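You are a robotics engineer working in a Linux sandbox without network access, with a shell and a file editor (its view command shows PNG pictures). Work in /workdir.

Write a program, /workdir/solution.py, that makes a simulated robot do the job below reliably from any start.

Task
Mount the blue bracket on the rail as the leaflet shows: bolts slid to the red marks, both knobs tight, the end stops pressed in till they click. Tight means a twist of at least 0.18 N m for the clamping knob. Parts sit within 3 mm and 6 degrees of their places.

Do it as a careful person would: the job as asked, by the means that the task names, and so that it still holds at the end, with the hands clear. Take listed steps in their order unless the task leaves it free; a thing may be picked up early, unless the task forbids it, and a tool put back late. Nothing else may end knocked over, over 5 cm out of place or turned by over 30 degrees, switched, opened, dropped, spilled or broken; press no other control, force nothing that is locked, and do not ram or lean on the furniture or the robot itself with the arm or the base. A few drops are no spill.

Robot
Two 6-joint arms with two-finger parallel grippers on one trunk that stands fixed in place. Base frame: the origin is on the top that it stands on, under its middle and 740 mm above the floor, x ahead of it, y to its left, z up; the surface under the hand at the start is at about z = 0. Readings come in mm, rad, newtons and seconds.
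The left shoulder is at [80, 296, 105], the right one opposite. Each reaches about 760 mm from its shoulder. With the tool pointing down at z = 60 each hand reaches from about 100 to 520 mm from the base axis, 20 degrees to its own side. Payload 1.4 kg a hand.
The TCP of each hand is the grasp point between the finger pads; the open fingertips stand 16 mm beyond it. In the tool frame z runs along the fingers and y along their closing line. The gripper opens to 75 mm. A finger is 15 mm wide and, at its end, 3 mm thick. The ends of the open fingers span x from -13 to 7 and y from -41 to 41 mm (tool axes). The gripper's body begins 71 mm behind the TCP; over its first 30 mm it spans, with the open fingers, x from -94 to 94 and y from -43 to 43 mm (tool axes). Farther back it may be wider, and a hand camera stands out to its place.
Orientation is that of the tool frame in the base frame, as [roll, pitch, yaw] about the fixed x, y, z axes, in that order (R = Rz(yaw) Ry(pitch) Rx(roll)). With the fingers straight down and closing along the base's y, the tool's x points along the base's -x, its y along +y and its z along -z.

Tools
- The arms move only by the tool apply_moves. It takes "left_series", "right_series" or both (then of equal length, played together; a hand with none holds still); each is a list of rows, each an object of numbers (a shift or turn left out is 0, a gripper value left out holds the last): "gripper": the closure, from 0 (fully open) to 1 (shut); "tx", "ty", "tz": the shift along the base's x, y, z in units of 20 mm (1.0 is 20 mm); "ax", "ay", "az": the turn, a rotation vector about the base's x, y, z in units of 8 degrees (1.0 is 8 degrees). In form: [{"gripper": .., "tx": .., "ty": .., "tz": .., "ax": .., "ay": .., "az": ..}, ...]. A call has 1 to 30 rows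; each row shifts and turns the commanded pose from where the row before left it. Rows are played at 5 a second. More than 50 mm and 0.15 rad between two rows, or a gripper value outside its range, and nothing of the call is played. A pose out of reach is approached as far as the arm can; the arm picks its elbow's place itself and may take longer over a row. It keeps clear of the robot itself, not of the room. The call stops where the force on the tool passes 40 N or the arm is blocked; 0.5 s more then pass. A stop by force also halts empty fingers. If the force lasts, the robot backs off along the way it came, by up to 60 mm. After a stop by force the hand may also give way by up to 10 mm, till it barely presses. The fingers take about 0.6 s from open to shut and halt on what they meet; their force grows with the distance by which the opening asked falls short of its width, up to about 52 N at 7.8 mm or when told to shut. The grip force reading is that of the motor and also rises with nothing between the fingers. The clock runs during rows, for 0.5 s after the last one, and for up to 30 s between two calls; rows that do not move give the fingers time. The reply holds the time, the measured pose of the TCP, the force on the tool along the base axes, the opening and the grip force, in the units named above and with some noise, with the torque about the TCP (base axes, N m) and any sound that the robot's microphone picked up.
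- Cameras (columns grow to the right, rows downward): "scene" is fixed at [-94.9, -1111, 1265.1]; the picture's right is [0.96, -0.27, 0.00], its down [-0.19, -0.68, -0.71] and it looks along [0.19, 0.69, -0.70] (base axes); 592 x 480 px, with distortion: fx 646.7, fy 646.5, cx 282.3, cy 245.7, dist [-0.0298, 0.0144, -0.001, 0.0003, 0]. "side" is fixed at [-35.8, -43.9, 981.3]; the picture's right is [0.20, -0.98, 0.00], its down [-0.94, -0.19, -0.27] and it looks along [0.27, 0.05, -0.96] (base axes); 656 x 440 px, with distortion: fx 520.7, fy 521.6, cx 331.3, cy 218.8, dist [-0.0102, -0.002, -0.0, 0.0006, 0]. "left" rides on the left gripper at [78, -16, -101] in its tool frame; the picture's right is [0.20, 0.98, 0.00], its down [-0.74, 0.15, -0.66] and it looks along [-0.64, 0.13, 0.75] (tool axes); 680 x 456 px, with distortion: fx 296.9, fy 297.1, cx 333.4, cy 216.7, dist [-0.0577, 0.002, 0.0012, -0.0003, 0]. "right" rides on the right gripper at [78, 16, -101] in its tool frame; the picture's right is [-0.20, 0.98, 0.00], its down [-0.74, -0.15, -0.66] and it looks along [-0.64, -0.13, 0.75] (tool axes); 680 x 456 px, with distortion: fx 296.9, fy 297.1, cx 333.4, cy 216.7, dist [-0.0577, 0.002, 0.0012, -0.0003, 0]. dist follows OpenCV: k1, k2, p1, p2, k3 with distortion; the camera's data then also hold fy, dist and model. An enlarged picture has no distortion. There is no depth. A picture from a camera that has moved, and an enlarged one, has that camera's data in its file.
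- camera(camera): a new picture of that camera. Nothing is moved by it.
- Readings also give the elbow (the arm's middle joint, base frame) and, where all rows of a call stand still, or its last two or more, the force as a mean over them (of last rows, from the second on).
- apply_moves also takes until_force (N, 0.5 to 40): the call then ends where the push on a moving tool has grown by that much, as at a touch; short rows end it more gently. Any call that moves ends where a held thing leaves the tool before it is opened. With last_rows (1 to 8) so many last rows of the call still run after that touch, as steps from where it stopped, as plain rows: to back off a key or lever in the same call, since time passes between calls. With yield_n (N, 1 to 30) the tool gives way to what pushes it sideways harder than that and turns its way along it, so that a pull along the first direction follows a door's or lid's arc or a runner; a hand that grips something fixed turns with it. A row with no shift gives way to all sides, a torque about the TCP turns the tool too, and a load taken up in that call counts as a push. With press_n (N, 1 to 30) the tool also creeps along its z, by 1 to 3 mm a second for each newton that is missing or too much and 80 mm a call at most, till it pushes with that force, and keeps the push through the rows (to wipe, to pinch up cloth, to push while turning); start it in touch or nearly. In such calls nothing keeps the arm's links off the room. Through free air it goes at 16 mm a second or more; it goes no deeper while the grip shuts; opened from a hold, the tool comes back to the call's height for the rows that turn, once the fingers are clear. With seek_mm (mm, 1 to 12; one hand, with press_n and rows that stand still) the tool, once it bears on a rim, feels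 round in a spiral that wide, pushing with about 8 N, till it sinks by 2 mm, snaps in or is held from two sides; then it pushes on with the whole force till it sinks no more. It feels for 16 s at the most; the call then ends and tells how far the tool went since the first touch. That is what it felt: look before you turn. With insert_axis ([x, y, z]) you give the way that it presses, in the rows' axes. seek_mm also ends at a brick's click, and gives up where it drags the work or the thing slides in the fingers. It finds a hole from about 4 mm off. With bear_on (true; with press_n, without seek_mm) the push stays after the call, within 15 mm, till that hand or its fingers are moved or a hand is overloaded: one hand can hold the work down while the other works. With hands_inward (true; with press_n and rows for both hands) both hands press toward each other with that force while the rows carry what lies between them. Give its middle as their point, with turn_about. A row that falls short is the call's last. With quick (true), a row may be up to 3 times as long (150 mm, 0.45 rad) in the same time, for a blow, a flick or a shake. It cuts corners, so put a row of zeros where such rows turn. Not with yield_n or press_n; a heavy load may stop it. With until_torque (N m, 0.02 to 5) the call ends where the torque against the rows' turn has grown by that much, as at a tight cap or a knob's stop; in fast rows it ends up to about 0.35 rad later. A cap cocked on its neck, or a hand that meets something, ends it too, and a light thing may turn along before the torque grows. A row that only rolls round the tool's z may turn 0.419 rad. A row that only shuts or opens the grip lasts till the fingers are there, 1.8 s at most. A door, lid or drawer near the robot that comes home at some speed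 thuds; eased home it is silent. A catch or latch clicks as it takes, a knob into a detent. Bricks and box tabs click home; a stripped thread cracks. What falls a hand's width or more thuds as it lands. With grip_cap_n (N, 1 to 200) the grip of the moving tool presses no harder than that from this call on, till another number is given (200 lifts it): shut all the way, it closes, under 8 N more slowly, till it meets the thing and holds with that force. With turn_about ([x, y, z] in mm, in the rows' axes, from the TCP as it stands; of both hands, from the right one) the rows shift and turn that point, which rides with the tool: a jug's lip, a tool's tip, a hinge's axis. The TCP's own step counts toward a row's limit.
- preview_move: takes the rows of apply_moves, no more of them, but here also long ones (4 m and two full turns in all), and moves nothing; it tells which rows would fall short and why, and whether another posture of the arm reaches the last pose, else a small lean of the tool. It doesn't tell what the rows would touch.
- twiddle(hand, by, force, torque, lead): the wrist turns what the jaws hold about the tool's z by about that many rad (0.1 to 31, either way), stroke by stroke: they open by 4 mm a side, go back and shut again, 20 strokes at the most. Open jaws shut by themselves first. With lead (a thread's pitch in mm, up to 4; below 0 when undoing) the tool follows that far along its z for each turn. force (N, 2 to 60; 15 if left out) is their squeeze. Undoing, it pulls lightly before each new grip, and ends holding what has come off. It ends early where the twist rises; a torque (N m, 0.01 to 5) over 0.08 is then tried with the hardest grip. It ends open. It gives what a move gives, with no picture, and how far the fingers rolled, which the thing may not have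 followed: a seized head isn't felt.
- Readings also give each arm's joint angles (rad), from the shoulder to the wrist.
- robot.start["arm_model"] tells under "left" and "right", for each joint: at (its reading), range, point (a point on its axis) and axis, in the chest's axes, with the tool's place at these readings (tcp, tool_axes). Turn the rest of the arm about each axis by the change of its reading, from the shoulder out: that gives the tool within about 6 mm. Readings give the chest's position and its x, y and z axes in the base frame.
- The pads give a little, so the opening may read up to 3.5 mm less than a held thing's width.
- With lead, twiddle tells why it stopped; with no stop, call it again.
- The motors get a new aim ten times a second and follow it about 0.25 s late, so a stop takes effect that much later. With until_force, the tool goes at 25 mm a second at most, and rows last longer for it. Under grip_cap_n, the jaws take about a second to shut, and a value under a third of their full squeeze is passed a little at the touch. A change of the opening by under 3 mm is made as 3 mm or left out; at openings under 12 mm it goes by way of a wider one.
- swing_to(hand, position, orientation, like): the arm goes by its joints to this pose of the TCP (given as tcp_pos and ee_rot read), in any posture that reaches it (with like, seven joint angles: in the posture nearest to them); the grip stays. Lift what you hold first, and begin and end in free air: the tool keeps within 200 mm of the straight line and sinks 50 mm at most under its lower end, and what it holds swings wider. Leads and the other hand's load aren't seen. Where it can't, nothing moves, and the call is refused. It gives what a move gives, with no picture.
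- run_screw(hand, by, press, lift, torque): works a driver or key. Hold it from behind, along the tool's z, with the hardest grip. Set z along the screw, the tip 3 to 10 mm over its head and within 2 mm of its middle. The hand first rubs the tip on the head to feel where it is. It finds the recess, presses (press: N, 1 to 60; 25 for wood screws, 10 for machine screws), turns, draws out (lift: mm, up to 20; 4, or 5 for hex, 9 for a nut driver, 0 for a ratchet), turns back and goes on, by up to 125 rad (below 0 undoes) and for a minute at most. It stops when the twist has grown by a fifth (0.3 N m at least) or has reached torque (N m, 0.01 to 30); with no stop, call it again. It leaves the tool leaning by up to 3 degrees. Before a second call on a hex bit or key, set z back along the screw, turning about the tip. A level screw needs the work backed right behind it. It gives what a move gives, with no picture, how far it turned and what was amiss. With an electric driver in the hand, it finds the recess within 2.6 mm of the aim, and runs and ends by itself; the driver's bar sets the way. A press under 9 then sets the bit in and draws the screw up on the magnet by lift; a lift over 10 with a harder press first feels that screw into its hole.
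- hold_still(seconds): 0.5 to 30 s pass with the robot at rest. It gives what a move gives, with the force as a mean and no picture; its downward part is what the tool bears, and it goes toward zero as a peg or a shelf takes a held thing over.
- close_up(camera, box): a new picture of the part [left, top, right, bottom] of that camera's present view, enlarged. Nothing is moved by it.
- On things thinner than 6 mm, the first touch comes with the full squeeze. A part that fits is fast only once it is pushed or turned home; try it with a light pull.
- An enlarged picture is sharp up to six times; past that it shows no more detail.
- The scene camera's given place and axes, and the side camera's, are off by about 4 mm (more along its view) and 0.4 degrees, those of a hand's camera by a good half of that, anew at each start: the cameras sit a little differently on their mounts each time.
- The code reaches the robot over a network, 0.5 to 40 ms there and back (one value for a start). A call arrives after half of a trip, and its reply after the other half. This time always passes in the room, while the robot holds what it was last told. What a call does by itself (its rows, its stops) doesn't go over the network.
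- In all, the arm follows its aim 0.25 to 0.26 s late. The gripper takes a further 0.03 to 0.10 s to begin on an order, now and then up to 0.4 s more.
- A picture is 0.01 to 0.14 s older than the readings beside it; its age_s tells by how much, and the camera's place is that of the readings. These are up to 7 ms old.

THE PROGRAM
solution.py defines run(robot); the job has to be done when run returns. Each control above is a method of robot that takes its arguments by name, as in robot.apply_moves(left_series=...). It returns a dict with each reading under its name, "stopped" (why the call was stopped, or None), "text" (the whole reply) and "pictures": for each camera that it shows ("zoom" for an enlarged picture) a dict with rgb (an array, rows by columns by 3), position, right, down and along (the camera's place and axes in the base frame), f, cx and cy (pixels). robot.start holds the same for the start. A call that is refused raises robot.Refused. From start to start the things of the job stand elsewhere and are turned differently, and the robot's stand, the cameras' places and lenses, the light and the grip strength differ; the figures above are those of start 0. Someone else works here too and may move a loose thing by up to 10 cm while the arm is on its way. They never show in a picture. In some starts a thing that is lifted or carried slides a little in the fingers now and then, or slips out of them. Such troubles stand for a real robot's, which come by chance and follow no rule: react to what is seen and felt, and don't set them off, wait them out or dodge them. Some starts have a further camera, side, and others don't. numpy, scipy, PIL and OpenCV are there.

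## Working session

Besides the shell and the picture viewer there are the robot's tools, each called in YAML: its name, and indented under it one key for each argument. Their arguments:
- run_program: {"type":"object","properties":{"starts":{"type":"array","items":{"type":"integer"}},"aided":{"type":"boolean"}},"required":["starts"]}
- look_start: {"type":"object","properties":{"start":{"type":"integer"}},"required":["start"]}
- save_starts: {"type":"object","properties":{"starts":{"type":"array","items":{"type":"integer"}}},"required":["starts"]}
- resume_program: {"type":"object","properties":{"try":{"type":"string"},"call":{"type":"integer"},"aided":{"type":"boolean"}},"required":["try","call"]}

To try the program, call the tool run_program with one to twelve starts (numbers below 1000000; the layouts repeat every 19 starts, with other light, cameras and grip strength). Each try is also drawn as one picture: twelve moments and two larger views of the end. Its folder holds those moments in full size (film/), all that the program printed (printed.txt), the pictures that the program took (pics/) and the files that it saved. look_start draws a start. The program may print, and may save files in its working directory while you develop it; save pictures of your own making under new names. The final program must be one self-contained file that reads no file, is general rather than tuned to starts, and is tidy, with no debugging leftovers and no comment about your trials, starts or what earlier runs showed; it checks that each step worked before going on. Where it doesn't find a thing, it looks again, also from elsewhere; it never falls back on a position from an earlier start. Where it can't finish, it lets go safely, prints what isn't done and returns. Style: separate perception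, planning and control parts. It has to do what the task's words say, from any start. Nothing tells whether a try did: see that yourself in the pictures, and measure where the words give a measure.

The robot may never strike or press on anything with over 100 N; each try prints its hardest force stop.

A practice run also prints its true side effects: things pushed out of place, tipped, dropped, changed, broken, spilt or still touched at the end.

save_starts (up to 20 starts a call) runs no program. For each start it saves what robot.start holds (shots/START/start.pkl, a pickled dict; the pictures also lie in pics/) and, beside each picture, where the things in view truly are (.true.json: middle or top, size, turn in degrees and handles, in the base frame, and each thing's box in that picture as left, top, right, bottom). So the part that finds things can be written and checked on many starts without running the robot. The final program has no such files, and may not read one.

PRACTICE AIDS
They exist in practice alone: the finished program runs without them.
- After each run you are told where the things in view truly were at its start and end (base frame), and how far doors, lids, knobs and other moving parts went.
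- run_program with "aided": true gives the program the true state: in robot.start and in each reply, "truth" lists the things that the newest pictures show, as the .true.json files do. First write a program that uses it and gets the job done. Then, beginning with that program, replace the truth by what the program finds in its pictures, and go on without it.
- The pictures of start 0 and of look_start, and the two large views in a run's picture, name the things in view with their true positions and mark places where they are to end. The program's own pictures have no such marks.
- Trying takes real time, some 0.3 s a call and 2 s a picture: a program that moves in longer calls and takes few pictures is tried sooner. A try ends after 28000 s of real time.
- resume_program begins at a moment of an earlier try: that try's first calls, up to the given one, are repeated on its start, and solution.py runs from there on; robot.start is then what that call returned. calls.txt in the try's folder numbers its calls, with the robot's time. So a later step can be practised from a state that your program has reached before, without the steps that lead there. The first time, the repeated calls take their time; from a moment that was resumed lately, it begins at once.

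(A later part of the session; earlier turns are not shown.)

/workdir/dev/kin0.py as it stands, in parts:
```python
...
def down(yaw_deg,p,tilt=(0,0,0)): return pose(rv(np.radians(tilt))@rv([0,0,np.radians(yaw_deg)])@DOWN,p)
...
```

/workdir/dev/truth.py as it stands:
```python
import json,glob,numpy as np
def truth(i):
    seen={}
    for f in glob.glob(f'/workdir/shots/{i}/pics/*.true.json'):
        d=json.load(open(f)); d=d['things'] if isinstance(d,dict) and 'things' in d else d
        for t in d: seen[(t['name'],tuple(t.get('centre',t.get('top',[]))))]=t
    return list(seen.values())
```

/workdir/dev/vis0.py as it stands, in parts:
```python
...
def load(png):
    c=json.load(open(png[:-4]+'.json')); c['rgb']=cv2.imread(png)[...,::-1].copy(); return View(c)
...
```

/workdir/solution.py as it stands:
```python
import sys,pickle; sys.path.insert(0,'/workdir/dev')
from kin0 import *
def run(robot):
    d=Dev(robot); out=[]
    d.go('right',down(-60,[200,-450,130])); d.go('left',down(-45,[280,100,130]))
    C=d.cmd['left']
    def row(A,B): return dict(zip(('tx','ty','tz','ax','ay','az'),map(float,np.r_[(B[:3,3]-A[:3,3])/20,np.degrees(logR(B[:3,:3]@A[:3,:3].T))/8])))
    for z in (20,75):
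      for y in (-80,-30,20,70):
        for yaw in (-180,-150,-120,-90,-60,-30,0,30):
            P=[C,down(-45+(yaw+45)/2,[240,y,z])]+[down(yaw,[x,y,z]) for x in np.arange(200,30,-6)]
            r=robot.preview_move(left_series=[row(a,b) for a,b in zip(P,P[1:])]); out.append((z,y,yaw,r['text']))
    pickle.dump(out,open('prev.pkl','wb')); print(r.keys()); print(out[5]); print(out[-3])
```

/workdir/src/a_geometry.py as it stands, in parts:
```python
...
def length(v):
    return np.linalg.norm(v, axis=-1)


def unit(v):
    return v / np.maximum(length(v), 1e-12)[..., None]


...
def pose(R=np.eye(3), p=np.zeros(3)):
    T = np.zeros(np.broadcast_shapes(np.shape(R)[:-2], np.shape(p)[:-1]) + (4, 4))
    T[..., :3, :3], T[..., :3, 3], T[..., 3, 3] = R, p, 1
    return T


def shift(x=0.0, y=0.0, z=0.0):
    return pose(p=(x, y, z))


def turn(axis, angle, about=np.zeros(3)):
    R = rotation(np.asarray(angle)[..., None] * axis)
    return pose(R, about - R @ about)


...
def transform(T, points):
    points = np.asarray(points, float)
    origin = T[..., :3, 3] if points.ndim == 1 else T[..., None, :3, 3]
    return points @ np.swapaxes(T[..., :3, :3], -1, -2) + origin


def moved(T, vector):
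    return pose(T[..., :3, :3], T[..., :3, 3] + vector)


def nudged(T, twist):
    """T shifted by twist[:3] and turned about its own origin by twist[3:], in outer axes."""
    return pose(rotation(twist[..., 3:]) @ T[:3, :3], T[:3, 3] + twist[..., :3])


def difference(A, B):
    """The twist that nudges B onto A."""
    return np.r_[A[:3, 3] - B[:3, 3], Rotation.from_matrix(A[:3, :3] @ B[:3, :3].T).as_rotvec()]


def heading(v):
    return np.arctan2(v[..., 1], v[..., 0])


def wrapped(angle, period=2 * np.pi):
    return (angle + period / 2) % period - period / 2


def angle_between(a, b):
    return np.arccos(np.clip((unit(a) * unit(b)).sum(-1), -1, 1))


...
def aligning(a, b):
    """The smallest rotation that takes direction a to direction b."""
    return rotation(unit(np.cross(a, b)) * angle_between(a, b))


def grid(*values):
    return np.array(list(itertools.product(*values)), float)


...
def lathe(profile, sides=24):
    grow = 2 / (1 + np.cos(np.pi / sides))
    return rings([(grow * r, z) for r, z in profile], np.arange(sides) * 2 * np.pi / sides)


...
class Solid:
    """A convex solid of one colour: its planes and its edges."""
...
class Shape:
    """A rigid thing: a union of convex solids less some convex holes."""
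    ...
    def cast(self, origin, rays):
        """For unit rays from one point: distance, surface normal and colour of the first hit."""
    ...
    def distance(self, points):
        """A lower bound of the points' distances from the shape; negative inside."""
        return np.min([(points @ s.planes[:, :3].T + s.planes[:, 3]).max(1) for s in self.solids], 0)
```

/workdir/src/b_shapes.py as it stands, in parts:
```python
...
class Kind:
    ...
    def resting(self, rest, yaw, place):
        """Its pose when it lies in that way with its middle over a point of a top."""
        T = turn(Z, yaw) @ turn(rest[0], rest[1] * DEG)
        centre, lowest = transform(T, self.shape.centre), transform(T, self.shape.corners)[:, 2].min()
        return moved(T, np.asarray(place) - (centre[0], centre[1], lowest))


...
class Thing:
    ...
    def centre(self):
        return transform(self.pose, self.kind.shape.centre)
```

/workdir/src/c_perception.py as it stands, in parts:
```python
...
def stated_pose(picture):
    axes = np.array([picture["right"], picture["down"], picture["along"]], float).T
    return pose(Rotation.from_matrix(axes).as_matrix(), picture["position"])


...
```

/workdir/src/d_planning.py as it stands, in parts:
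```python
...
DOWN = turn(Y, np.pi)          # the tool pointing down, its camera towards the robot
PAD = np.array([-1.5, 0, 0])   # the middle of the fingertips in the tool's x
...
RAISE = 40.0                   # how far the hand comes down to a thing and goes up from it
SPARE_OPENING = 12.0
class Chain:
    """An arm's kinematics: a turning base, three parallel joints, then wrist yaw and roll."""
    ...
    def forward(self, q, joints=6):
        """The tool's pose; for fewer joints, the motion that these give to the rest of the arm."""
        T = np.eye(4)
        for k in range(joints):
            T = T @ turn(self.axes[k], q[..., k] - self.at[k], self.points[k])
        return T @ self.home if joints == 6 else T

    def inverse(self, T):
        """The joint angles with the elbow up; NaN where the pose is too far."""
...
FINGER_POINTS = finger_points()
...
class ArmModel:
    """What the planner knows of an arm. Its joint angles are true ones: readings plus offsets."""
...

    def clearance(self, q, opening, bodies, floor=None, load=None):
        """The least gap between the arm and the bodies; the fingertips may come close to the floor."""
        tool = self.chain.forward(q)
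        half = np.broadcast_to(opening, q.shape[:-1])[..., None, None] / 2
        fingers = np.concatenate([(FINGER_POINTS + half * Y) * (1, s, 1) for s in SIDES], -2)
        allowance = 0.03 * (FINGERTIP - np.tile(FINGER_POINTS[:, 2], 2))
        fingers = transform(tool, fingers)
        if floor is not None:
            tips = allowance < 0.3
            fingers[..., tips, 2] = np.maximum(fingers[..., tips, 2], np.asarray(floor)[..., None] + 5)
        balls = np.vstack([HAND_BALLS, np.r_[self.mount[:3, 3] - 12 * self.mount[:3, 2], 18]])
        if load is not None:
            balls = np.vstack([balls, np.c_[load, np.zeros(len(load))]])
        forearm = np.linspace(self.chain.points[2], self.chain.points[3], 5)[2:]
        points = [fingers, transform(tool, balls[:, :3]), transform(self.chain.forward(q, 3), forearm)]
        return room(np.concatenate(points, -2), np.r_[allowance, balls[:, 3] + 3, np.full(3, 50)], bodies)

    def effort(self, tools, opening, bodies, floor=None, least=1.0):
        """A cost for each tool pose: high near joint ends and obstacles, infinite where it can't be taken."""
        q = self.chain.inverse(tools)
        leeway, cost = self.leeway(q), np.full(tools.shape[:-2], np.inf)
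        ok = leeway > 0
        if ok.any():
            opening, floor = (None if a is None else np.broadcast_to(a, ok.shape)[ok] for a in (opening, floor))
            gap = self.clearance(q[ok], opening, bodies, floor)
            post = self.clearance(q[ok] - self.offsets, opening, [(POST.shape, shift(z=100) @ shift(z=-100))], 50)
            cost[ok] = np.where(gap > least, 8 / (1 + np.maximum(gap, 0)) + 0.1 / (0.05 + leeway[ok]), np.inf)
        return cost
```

```bash
cd /workdir && python - <<'E'
s=open('src/d_planning.py').read()
s=s[:s.index("    def effort(self")]
s+='''    def effort(self, tools, opening, bodies, floor=-50.0, least=1.0):
        """A cost for each tool pose: high near joint ends and obstacles, infinite where it can't be taken."""
        q = self.chain.inverse(tools)
        leeway, cost = self.leeway(q), np.full(tools.shape[:-2], np.inf)
        ok = leeway > 0
        if ok.any():
            opening, floor = (np.broadcast_to(a, ok.shape)[ok] for a in (opening, floor))
            gap = self.clearance(q[ok], opening, bodies, floor)
            cost[ok] = np.where(gap > least, 8 / (1 + np.maximum(gap, 0)) + 0.1 / (0.05 + leeway[ok]), np.inf)
        return cost

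    def post_as_read(self):
        """The robot keeps clear of its post by its readings, so the post seems to stand there too."""
        tool = moved(turn(Z, heading(-self.base)) @ DOWN, (110, 0, 75))
        return POST.shape, tool @ inverse(self.chain.forward(self.chain.inverse(tool) - self.offsets))

    def ready(self, bearing):
        """A raised, drawn-in posture that faces the given way."""
        q = np.r_[0, -0.15, 1.55, 1.35, np.pi / 2, 0]
        swing = wrapped(bearing - heading(self.chain.wrist - self.base)) * self.chain.axes[0, 2]
        return q + np.r_[self.chain.at[0] + swing, np.zeros(5)]

    def line(self, A, B, step):
        """Joint angles along the straight way of the tool from A to B."""
        twist = difference(B, A)
        rows = int(max(length(twist[:3]), 150 * length(twist[3:])) / step) + 1
        return self.chain.inverse(nudged(A, np.linspace(0, 1, rows + 1)[1:, None] * twist))

    def path(self, start, goal, opening, bodies, load=None):
        """The corners of a clear way between two postures, or None."""
        def lifts(q):
            drawn_in = np.r_[q[0], self.ready(0)[1:5], q[5]]
            return [q, q - (0, 0.12, 0, 0, 0, 0), q - (0, 0.3, 0, 0, 0, 0), drawn_in]

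        wanted = min(15, self.clearance(np.array([start, goal]), opening, bodies, load=load).min() - 1)
        ways = [np.array([start, a, b, goal]) for a in lifts(start) for b in lifts(goal)]
        for way in sorted(ways, key=lambda way: length(np.diff(way, axis=0)).sum()):
            dense = np.vstack([np.linspace(a, b, 2 + int(abs(b - a).max() / 0.03)) for a, b in zip(way, way[1:])])
            if self.clearance(dense, opening, bodies, load=load).min() >= wanted:
                return way
        return None

    def viewpoints(self, target, distance, opening, bodies, near, least=15.0):
        """Postures, best first, from which the camera sees a point clear of the fingers."""
        yaw, pitch, roll = grid(np.arange(0, 360, 15), (-15, 0, 15, 30), (-25, 0, 25)).T * DEG
        tools = turn(Z, yaw) @ DOWN @ turn(Y, pitch) @ turn(X, roll)
        ray = unit(np.array([0, 0, 85]) - self.mount[:3, 3])
        tools = moved(tools, target - transform(tools, self.mount[:3, 3] + distance * ray))
        q, slant = self.chain.inverse(tools), angle_between(tools[:, :3, :3] @ ray, -Z)
        cost = self.effort(tools, opening, bodies, least=least) + 4 * slant ** 2 + 0.5 * length(q - near)
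        for k in np.argsort(cost)[:np.isfinite(cost).sum()]:
            eye = transform(tools[k], self.mount[:3, 3])
            if cast(bodies, eye, unit(target - eye)[None])[0][0] > distance - 25:
                yield q[k]


class Scene:
    """What is known of the table: the rail, the parts on it, loose parts and everything else."""

    def __init__(self, arms):
        foot = Kind("arm's foot", Shape([Solid(lathe([(62, 0), (62, 190)], 10), DARK)]), DARK)
        self.fixed = [Thing(POST, np.eye(4))] + [Thing(foot, pose(p=arm.base)) for arm in arms]
        self.leaflet = self.rail = None
        self.boards, self.loose, self.bare = [], [], set()
        self.mounted = {}   # (kind, end): pose in the rail's frame

    def on_rail(self, rail=None, skip=()):
        rail = self.rail if rail is None else rail
        return [(kind.shape, rail @ T) for (kind, end), T in self.mounted.items() if (kind, end) not in skip]

    def standing(self, skip=()):
        """Every body on the table; `skip` names loose things, boards or (kind, end) pairs to leave out."""
        things = self.fixed + self.boards + self.loose + ([self.leaflet] if self.leaflet else [])
        rail = [] if self.rail is None else [(RAIL.shape, self.rail)] + self.on_rail(skip=skip)
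        return [thing.body for thing in things if thing not in skip] + rail

    def obstacles(self, arm, skip=()):
        """Until the leaflet has been seen, the far side of the table counts as taken."""
        unseen = [] if self.leaflet else [(LEAFLET.shape, shift(390, y) @ turn(Z, -np.pi / 2)) for y in (-200, 200)]
        return self.standing(skip) + unseen + [arm.post_as_read()]

    def level(self, place, margin=0.0):
        """The height of the top under a place, with the boards taken wider by a margin."""
        point = np.r_[place[:2], BOARD_TOP / 2]
        inside = [(abs(transform(inverse(board.pose), point))[:2] < board.kind.shape.high[:2] + margin).all()
                  for board in self.boards]
        return BOARD_TOP if any(inside) else 0.0


class Grasps:
    """The ways to take a part, its symmetry aside, as tool poses in the part's frame."""

    STEP = 7.5

    def __init__(self, *families):
        """Each family: the point pinched, turns about z, width, depth past that point, greatest lean."""
        rows = [(point, yaw, width, depth, lean) for point, yaws, width, depth, most in families
                for yaw in yaws for lean in np.arange(-most, most + 1, self.STEP)]
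        points, yaws, self.widths, self.depths, leans = (np.array(column, float) for column in zip(*rows))
        pads = PAD + (FINGERTIP - self.depths)[:, None] * Z
        self.tools = pose(p=points) @ turn(Z, yaws * DEG) @ turn(Y, leans * DEG) @ DOWN @ pose(p=-pads)
        alike = (yaws[:, None] == yaws) & (self.widths[:, None] == self.widths)
        self.lean_gap = np.where(alike, abs(leans[:, None] - leans), np.inf)


GRASPS = {
    BOLT: Grasps(((0, 0, 25.5), range(0, 180, 30), 10, 6, 90)),
    BRACKET: Grasps(((0, 29, 32), (0, 180), 5, 9, 15)),
    WASHER: Grasps(((0, 0, 2), (0,), 24, 4, 0)),
    KNOB: Grasps(((0, 0, 18), (0,), 31, 5.5, 180)),
    STOP: Grasps(((0, 0, 8), (0,), 32, 5, 180), ((0, 0, 8), (90,), 14, 5, 180))}


def place_of(kind, end):
    """Where a part belongs, in the rail's frame."""
    if kind is BRACKET:
        return shift(z=RAIL_TOP)
    if kind is STOP:
        return shift(end * STOP_PLACE, 0, RAIL_TOP)
    height = {BOLT: SLOT_FLOOR, WASHER: RAIL_TOP + PLATE, KNOB: RAIL_TOP + PLATE + WASHER_HEIGHT}[kind]
    return shift(end * MARK, 0, height)


def route_of(kind, end):
    """Poses, in the rail's frame, that a part passes on the way to its place."""
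    place = place_of(kind, end)
    if kind is BOLT:
        return np.array([shift(end * x, 0, SLOT_FLOOR + z) for x, z in
                         ((LANDING, 30), (LANDING, 0), (SLOT_END, 0), (65, 0), (MARK, 0), (MARK, 30))])
    return pose(p=np.outer((40, 20, 4.5 if kind is WASHER else 0), Z)) @ place


def route_costs(arm, kind, route, grasps, widths, bodies):
    """For each symmetric turn of the part and each grasp: the cost of taking it along a route."""
    tools = route[:, None, None] @ kind.alike()[:, None] @ grasps
    lean = angle_between(tools[0, ..., :3, 2], -Z)
    cost, ok = np.full(lean.shape, np.inf), lean < 24 * DEG
    openings = np.broadcast_to(widths, ok.shape)[ok] + 8
    efforts = arm.effort(tools[:, ok], openings, bodies, least=0.0)
    cost[ok] = efforts.max(0) + 25 * lean[ok] ** 2
    return cost


def pick_costs(arm, kind, T, floor, bodies):
    """For each grasp of a part that lies on a floor: the cost and the tool's pose."""
    grasps = GRASPS[kind]
    tools = T @ kind.alike()[:, None] @ grasps.tools
    lean, skew = angle_between(tools[..., :3, 2], -Z), abs(tools[..., 2, 1])
    corners = FINGER_POINTS[FINGER_POINTS[:, 2] > 10]
    lowest = transform(tools, corners * (1, 0, 1))[..., 2].min(-1) - skew * (grasps.widths + SPARE_OPENING) / 2
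    back = np.maximum(floor + 0.6 - lowest, 0) / np.maximum(np.cos(lean), 0.1)
    tools = tools @ pose(p=-back[..., None] * Z)
    ok = (lean < 54 * DEG) & (skew < 0.3) & (grasps.depths - back > 1.2)
    cost = np.where(ok, 2 * lean ** 2 + 25 * skew ** 2 + 0.3 * back, np.inf)
    for lift, spare, share in ((0, SPARE_OPENING, 1), (RAISE, SPARE_OPENING, 0.3), (15, SPARE_OPENING, 0), (0, 0, 0)):
        ok = np.isfinite(cost)
        openings = np.broadcast_to(grasps.widths, ok.shape)[ok] + spare
        effort = arm.effort(moved(tools[ok], lift * Z), openings, bodies, floor)
        cost[ok] += np.where(np.isfinite(effort), share * np.minimum(effort, 99), np.inf)
    best, each = cost.argmin(0), np.arange(cost.shape[1])
    return cost[best, each], tools[best, each]


@dataclass
class Transfer:
    arm: ArmModel
    grasp: np.ndarray      # the tool's pose in the part's frame
    width: float
    cost: float
    end: int = 0           # the end of the rail that the part goes to
    relay: np.ndarray = None   # or the tool's pose where it is set down to be taken anew


def free_spots(scene, arms, part, count=2):
    """Roomy places of bare table for a part: some for each arm, some that both reach."""
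    spots = np.array([(x, y, 5.0) for x, y in scene.bare]).reshape(-1, 3)
    bodies = scene.obstacles(arms[0], [part])
    gap = np.min([shape.distance(transform(inverse(T), spots)) for shape, T in bodies], 0)
    gap -= part.kind.shape.radius
    strain = [np.maximum(abs(length(spots - arm.base) - 300) - 50, 0) for arm in arms]
    chosen = []
    for awkward in (*strain, np.max(strain, 0)):
        worth = np.where(gap > 8, np.minimum(gap, 70) - 0.4 * awkward - 0.03 * length(spots - part.centre), -np.inf)
        for _ in range(count):
            for spot in chosen:
                worth[length(spots - spot) < 70] = -np.inf
            if len(spots) and np.isfinite(worth.max()):
                chosen.append(spots[worth.argmax()] * (1, 1, 0))
    return chosen


def plan_transfer(scene, arms, part, ends, avoid=()):
    """The next move of a part: straight to the rail if it can go there, else to a better pose.

    `avoid` lists transfers that have failed; grasps like theirs cost more.
    """
    kind, grasps = part.kind, GRASPS[part.kind]
    bodies = [scene.obstacles(arm, [part]) for arm in arms]
    floor = BOARD_TOP * (transform(part.pose, kind.shape.corners)[:, 2].min() > BOARD_TOP - 5)
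    pick, tools = map(np.array, zip(*[pick_costs(arm, kind, part.pose, floor, b) for arm, b in zip(arms, bodies)]))
    for failed in avoid:
        turned = np.trace((part.pose @ failed.grasp)[:3, :3].T @ tools[..., :3, :3], axis1=-2, axis2=-1)
        pick += 3 * (turned > 2.9)
    goal = np.array([[route_costs(arm, kind, scene.rail @ route_of(kind, end), grasps.tools, grasps.widths, b).min(0)
                      for arm, b in zip(arms, bodies)] for end in ends])
    total, onward = pick + goal.min(0), None
    if not total.min() < 12 and np.isfinite(pick).any():
        onward, relays = relay_costs(scene, arms, part, bodies, goal.min(0))
        total = pick + np.minimum(goal.min(0), onward)
    a, g = np.unravel_index(total.argmin(), total.shape)
    if not np.isfinite(total[a, g]):
        return None
    transfer = Transfer(arms[a], inverse(part.pose) @ tools[a, g], grasps.widths[g], total[a, g])
    if onward is not None and onward[a, g] < goal[:, a, g].min():
        transfer.relay = relays[a, g]
    else:
        transfer.end = ends[goal[:, a, g].argmin()]
    return transfer


def relay_costs(scene, arms, part, bodies, goal):
    """For each arm and grasp: the cost to the rail by way of the table, and where to set the part down.

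    A part may be set down a little tilted, since it settles by itself.
    """
    kind, grasps = part.kind, GRASPS[part.kind]
    rests = kind.rests[:2] if kind is not BRACKET else kind.rests[:1]
    states = [kind.resting(rest, yaw, spot) for spot in free_spots(scene, arms, part) for rest in rests
              for yaw in np.arange(0, 360 / (1 if rest[1] else kind.folds), 30) * DEG]
    if not states:
        return np.full(goal.shape, np.inf), None
    found = [[pick_costs(arm, kind, T, 0.0, b) for T in states] for arm, b in zip(arms, bodies)]
    pick, tools = (np.array([[pair[k] for pair in row] for row in found]) for k in (0, 1))
    tilted = np.where(grasps.lean_gap <= 2 * grasps.STEP, (grasps.lean_gap / 6) ** 2, np.inf)
    like = np.array([[(row + tilted).argmin(1) for row in rows] for rows in pick])
    put = np.take_along_axis(pick, like, 2) + tilted[np.arange(len(tilted)), like] + 5
    onward = np.full(goal.shape, np.inf)
    for _ in range(4):
        remaining = (pick + np.minimum(goal, onward)[:, None]).min((0, 2))
        via = put + remaining[:, None]
        onward = via.min(1)
    arm, grasp = np.indices(goal.shape)
    state = via.argmin(1)
    return onward, tools[arm, state, like[arm, state, grasp]]
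'''
s=s.replace("def clearance(self, q, opening, bodies, floor=None, load=None):","def clearance(self, q, opening, bodies, floor=-50.0, load=None):")
s=s.replace('''        if floor is not None:
            tips = allowance < 0.3
            fingers[..., tips, 2] = np.maximum(fingers[..., tips, 2], np.asarray(floor)[..., None] + 5)
''','''        tips = allowance < 0.3
        fingers[..., tips, 2] = np.maximum(fingers[..., tips, 2], np.asarray(floor)[..., None] + 5)
''')
open('src/d_planning.py','w').write(s)
E
cat > tools/build.py <<'E'
import glob,os,sys
os.makedirs('/workdir/build',exist_ok=True)
s=''.join(open(f).read() for f in sorted(glob.glob('/workdir/src/*.py')))
open('/workdir/build/core.py','w').write(s)
if 'final' in sys.argv: open('/workdir/solution.py','w').write(s)
print(s.count('\n'),'lines')
E
python tools/build.py; cat > dev/p1.py <<'E'
import sys,pickle,time; sys.path[:0]=['/workdir/build','/workdir/dev']
from core import *
from truth import truth
np.set_printoptions(precision=1,suppress=True,linewidth=170)
KIND={'short slot bolt':BOLT,'gold washer':WASHER,'clamping knob':KNOB,'end stop':STOP,'angle bracket':BRACKET,'slotted rail':RAIL,'short bolt board':BOARDS[0],'bracket board':BOARDS[1]}
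def world(i):
    s=pickle.load(open(f'/workdir/shots/{i}/start.pkl','rb')); arms=[]
    for h in('left','right'):
        T=pose(Rotation.from_euler('xyz',s[h+'_ee_rot']).as_matrix(),s[h+'_tcp_pos']); a=ArmModel(Chain(s,h),inverse(T)@stated_pose(s['pictures'][h])); a.side=h; arms.append(a)
    sc=Scene(arms)
    for t in truth(i):
        if 'size' not in t: continue
        yaw=t['yaw']*DEG; c=np.array(t['centre'])
        if t['name']=='rail leaflet': sc.leaflet=Thing(LEAFLET,shift(*c[:2])@turn(Z,yaw)@shift(y=-96)); continue
        k=KIND[t['name']]
        if k is RAIL: sc.rail=shift(*c[:2])@turn(Z,yaw)
        elif k in BOARDS: sc.boards.append(Thing(k,shift(*c[:2])@turn(Z,yaw)))
        else:
            rest=min(k.rests,key=lambda r:abs(abs(r[1])-t['tilt'])); z=t['foot_top_z'][0]; z=0 if z<6 else z
            sc.loose.append(Thing(k,k.resting(rest,yaw,(c[0],c[1],z)))); sc.loose[-1].tilt=t['tilt']
    sc.bare={(x,y) for x in range(60,460,20) for y in range(-440,540,20)}
    return sc,arms
if __name__=='__main__':
  sc,arms=world(0); ch=arms[0].chain; q=np.random.default_rng(0).uniform([-1.5,-.5,.6,-1.4,.3,-2],[1.5,1.2,2.5,1.4,2.8,2],(1000,6)); e=abs(ch.inverse(ch.forward(q))-q).max(1); print('ik',np.percentile(e,[50,90,99])*1000)
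  for a in arms: print(a.chain.forward(a.ready(0))[:3,3],a.chain.forward(a.ready(1.3))[:3,3])
  for i in map(int,sys.argv[1:]):
    sc,arms=world(i); out=[]; t0=time.time()
    for k in PARTS:
        ends=[1] if k is BRACKET else [-1,1]
        for p in [p for p in sc.loose if p.kind is k]:
            o=k.name[:4]+(str(p.tilt) if p.tilt else '')+':'
            for _ in range(5):
                t=plan_transfer(sc,arms,p,ends)
                if t is None: o+='NONE'; break
                lean=angle_between((p.pose@t.grasp)[:3,2],-Z)/DEG
                o+='%s%.0f'%(t.arm.side[0].upper(),t.cost)+('/%.0f'%lean if lean>5 else '')
                if t.relay is None: ends.remove(t.end); sc.mounted[k,t.end]=place_of(k,t.end); break
                T=t.relay@inverse(t.grasp); 
                rest=min(k.rests[:2],key=lambda r:abs(abs(r[1])*DEG-angle_between(T[:3,2],Z)))
                zz=Z if rest[1]==0 else unit(T[:3,2]*(1,1,0))*np.sin(rest[1]*DEG)+Z*np.cos(rest[1]*DEG)
                T=pose(aligning(T[:3,2],zz)@T[:3,:3],T[:3,3]); p.pose=moved(T,-Z*transform(T,k.shape.corners)[:,2].min()); o+='>(%d,%d,%d)'%(*p.centre[:2],rest[1])
            sc.loose.remove(p); out.append(o)
    print(i,'%.0fs'%(time.time()-t0),' '.join(out),flush=True)
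E
python dev/p1.py 0 1 2 3
```

```text
1008 lines
ik [   0.1    0.3 3142.1]
[322.8 300.1 228.1] [130.3 553.3 228.1]
[ 322.9 -299.9  228.2] [130.3 -46.6 228.2]
0 1s bolt:L2 bolt:L2 brac:R2 wash:L4 wash:L4 knob:R2/8 knob:R2/8 end :R3 end :R4/8
1 21s bolt94:L17/41>(299,480,0)L2 bolt94:L20/26>(335,82,0)L3/8 brac10:R2 wash:L4 wash:L4 knob:R2 knob:R2 end :R3 end 71:R24>(340,-440,90)R15/37>(339,-440,0)R3
2 10s bolt:L2 bolt94:L19/34>(276,502,0)L2 brac:R2/8 wash:L4 wash:L4 knob64:L10/27>(320,480,0)L2 knob:R2 end :R3 end :R3
3 1s bolt:L2 bolt:L2 brac:R2 wash:L4 wash:L4 knob:R2 knob:R2 end :R3 end :R3
```

```bash
cd /workdir && export OMP_NUM_THREADS=1 OPENBLAS_NUM_THREADS=1; (python dev/p1.py 4 5 6 7 8 9 10 > /tmp/a.txt 2>&1 & python dev/p1.py 11 12 13 14 15 16 17 18 > /tmp/b.txt 2>&1; wait); cat /tmp/a.txt /tmp/b.txt
```

```text
ik [   0.1    0.3 3142.1]
[322.8 300.1 228.1] [130.3 553.3 228.1]
[ 322.9 -299.9  228.2] [130.3 -46.6 228.2]
4 1s bolt:L2 bolt:L2 brac:R2 wash:L4 wash:L4 knob:R2/8 knob:R2/8 end :R3 end :R4/8
5 1s bolt:L2 bolt:L2 brac11:R3 wash:L4 wash:L4 knob:R2 knob:R2 end :R3 end :R3
6 1s bolt94:NONE bolt:L3/8 brac12:R2 wash:L4 wash:R4 knob:R2 knob:R2 end :R3 end :R3
7 7s bolt107:NONE bolt:L2 brac:R2 wash:L4 wash:L4 knob:R2 knob:R2 end :R3 end :R3
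8 19s bolt:L2 bolt:L2 brac:R2/8 wash:L4 wash:L4 knob180:R25/45>(278,-421,90)R13/38>(277,178,0)L2 knob:R2/8 end :R3 end 90:R24>(380,-420,90)R15/37>(319,179,0)L3
9 11s bolt:L2 bolt:L2 brac:R2 wash:L4 wash:L4 knob:R2/8 knob:R3/8 end :R3 end 90:R24>(320,-439,90)R15/37>(319,-440,0)R3
10 11s bolt:L2 bolt:L2 brac:R2 wash:L4 wash:L4 knob:R2 knob:R2 end :R3 end 90:R24>(380,-320,90)R15/37>(379,-319,0)R3
ik [   0.1    0.3 3142.1]
[322.8 300.1 228.1] [130.3 553.3 228.1]
[ 322.9 -299.9  228.2] [130.3 -46.6 228.2]
11 10s bolt:L2 bolt:L2 brac:R3/15 wash:L4 wash:L4 knob:L2 knob:R4/15 end :R3 end 90:R24/8>(100,-40,90)L15/45>(179,520,0)L3
12 1s bolt:L2 bolt:L3/7 brac:R2 wash:L4 wash:L4 knob3:R3/8 knob:R2/8 end :R3 end :R3
13 22s bolt:L2 bolt94:R24>(240,-100,93)L15/34>(360,439,0)L2 brac:R2/7 wash:L4 wash:L4 knob90:R20>(300,-100,90)L13/45>(297,441,0)L2 knob:R3/8 end :R3 end :R4/8
14 1s bolt:L2 bolt:L3/7 brac:R2/8 wash:L4 wash:L4 knob:R2 knob:R2/8 end :R3 end :R4/8
15 17s bolt:L2 bolt107:NONE brac:R8/8>(160,-20,0)L2 wash:L4 wash:L4 knob180:L25/45>(138,-41,90)R13/45>(102,18,0)L2 knob:R4/15 end :R4/7 end :R4/7
16 1s bolt:L2 bolt:L3 brac10:R3 wash:L4 wash:L4 knob:R2/8 knob:R2/8 end :R3 end :R3
17 8s bolt:L2 bolt:L3/8 brac:R2 wash:L4 wash:L4 knob90:R22/30>(360,120,90)L13/45>(378,217,0)L2 knob:R2 end :R3 end :R3
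18 13s bolt:L2 bolt94:L26>(260,520,93)L15/34>(259,520,0)L2 brac:R2/8 wash:L4 wash:L4 knob:R2 knob:R3/8 end :R3 end :R6/8
```

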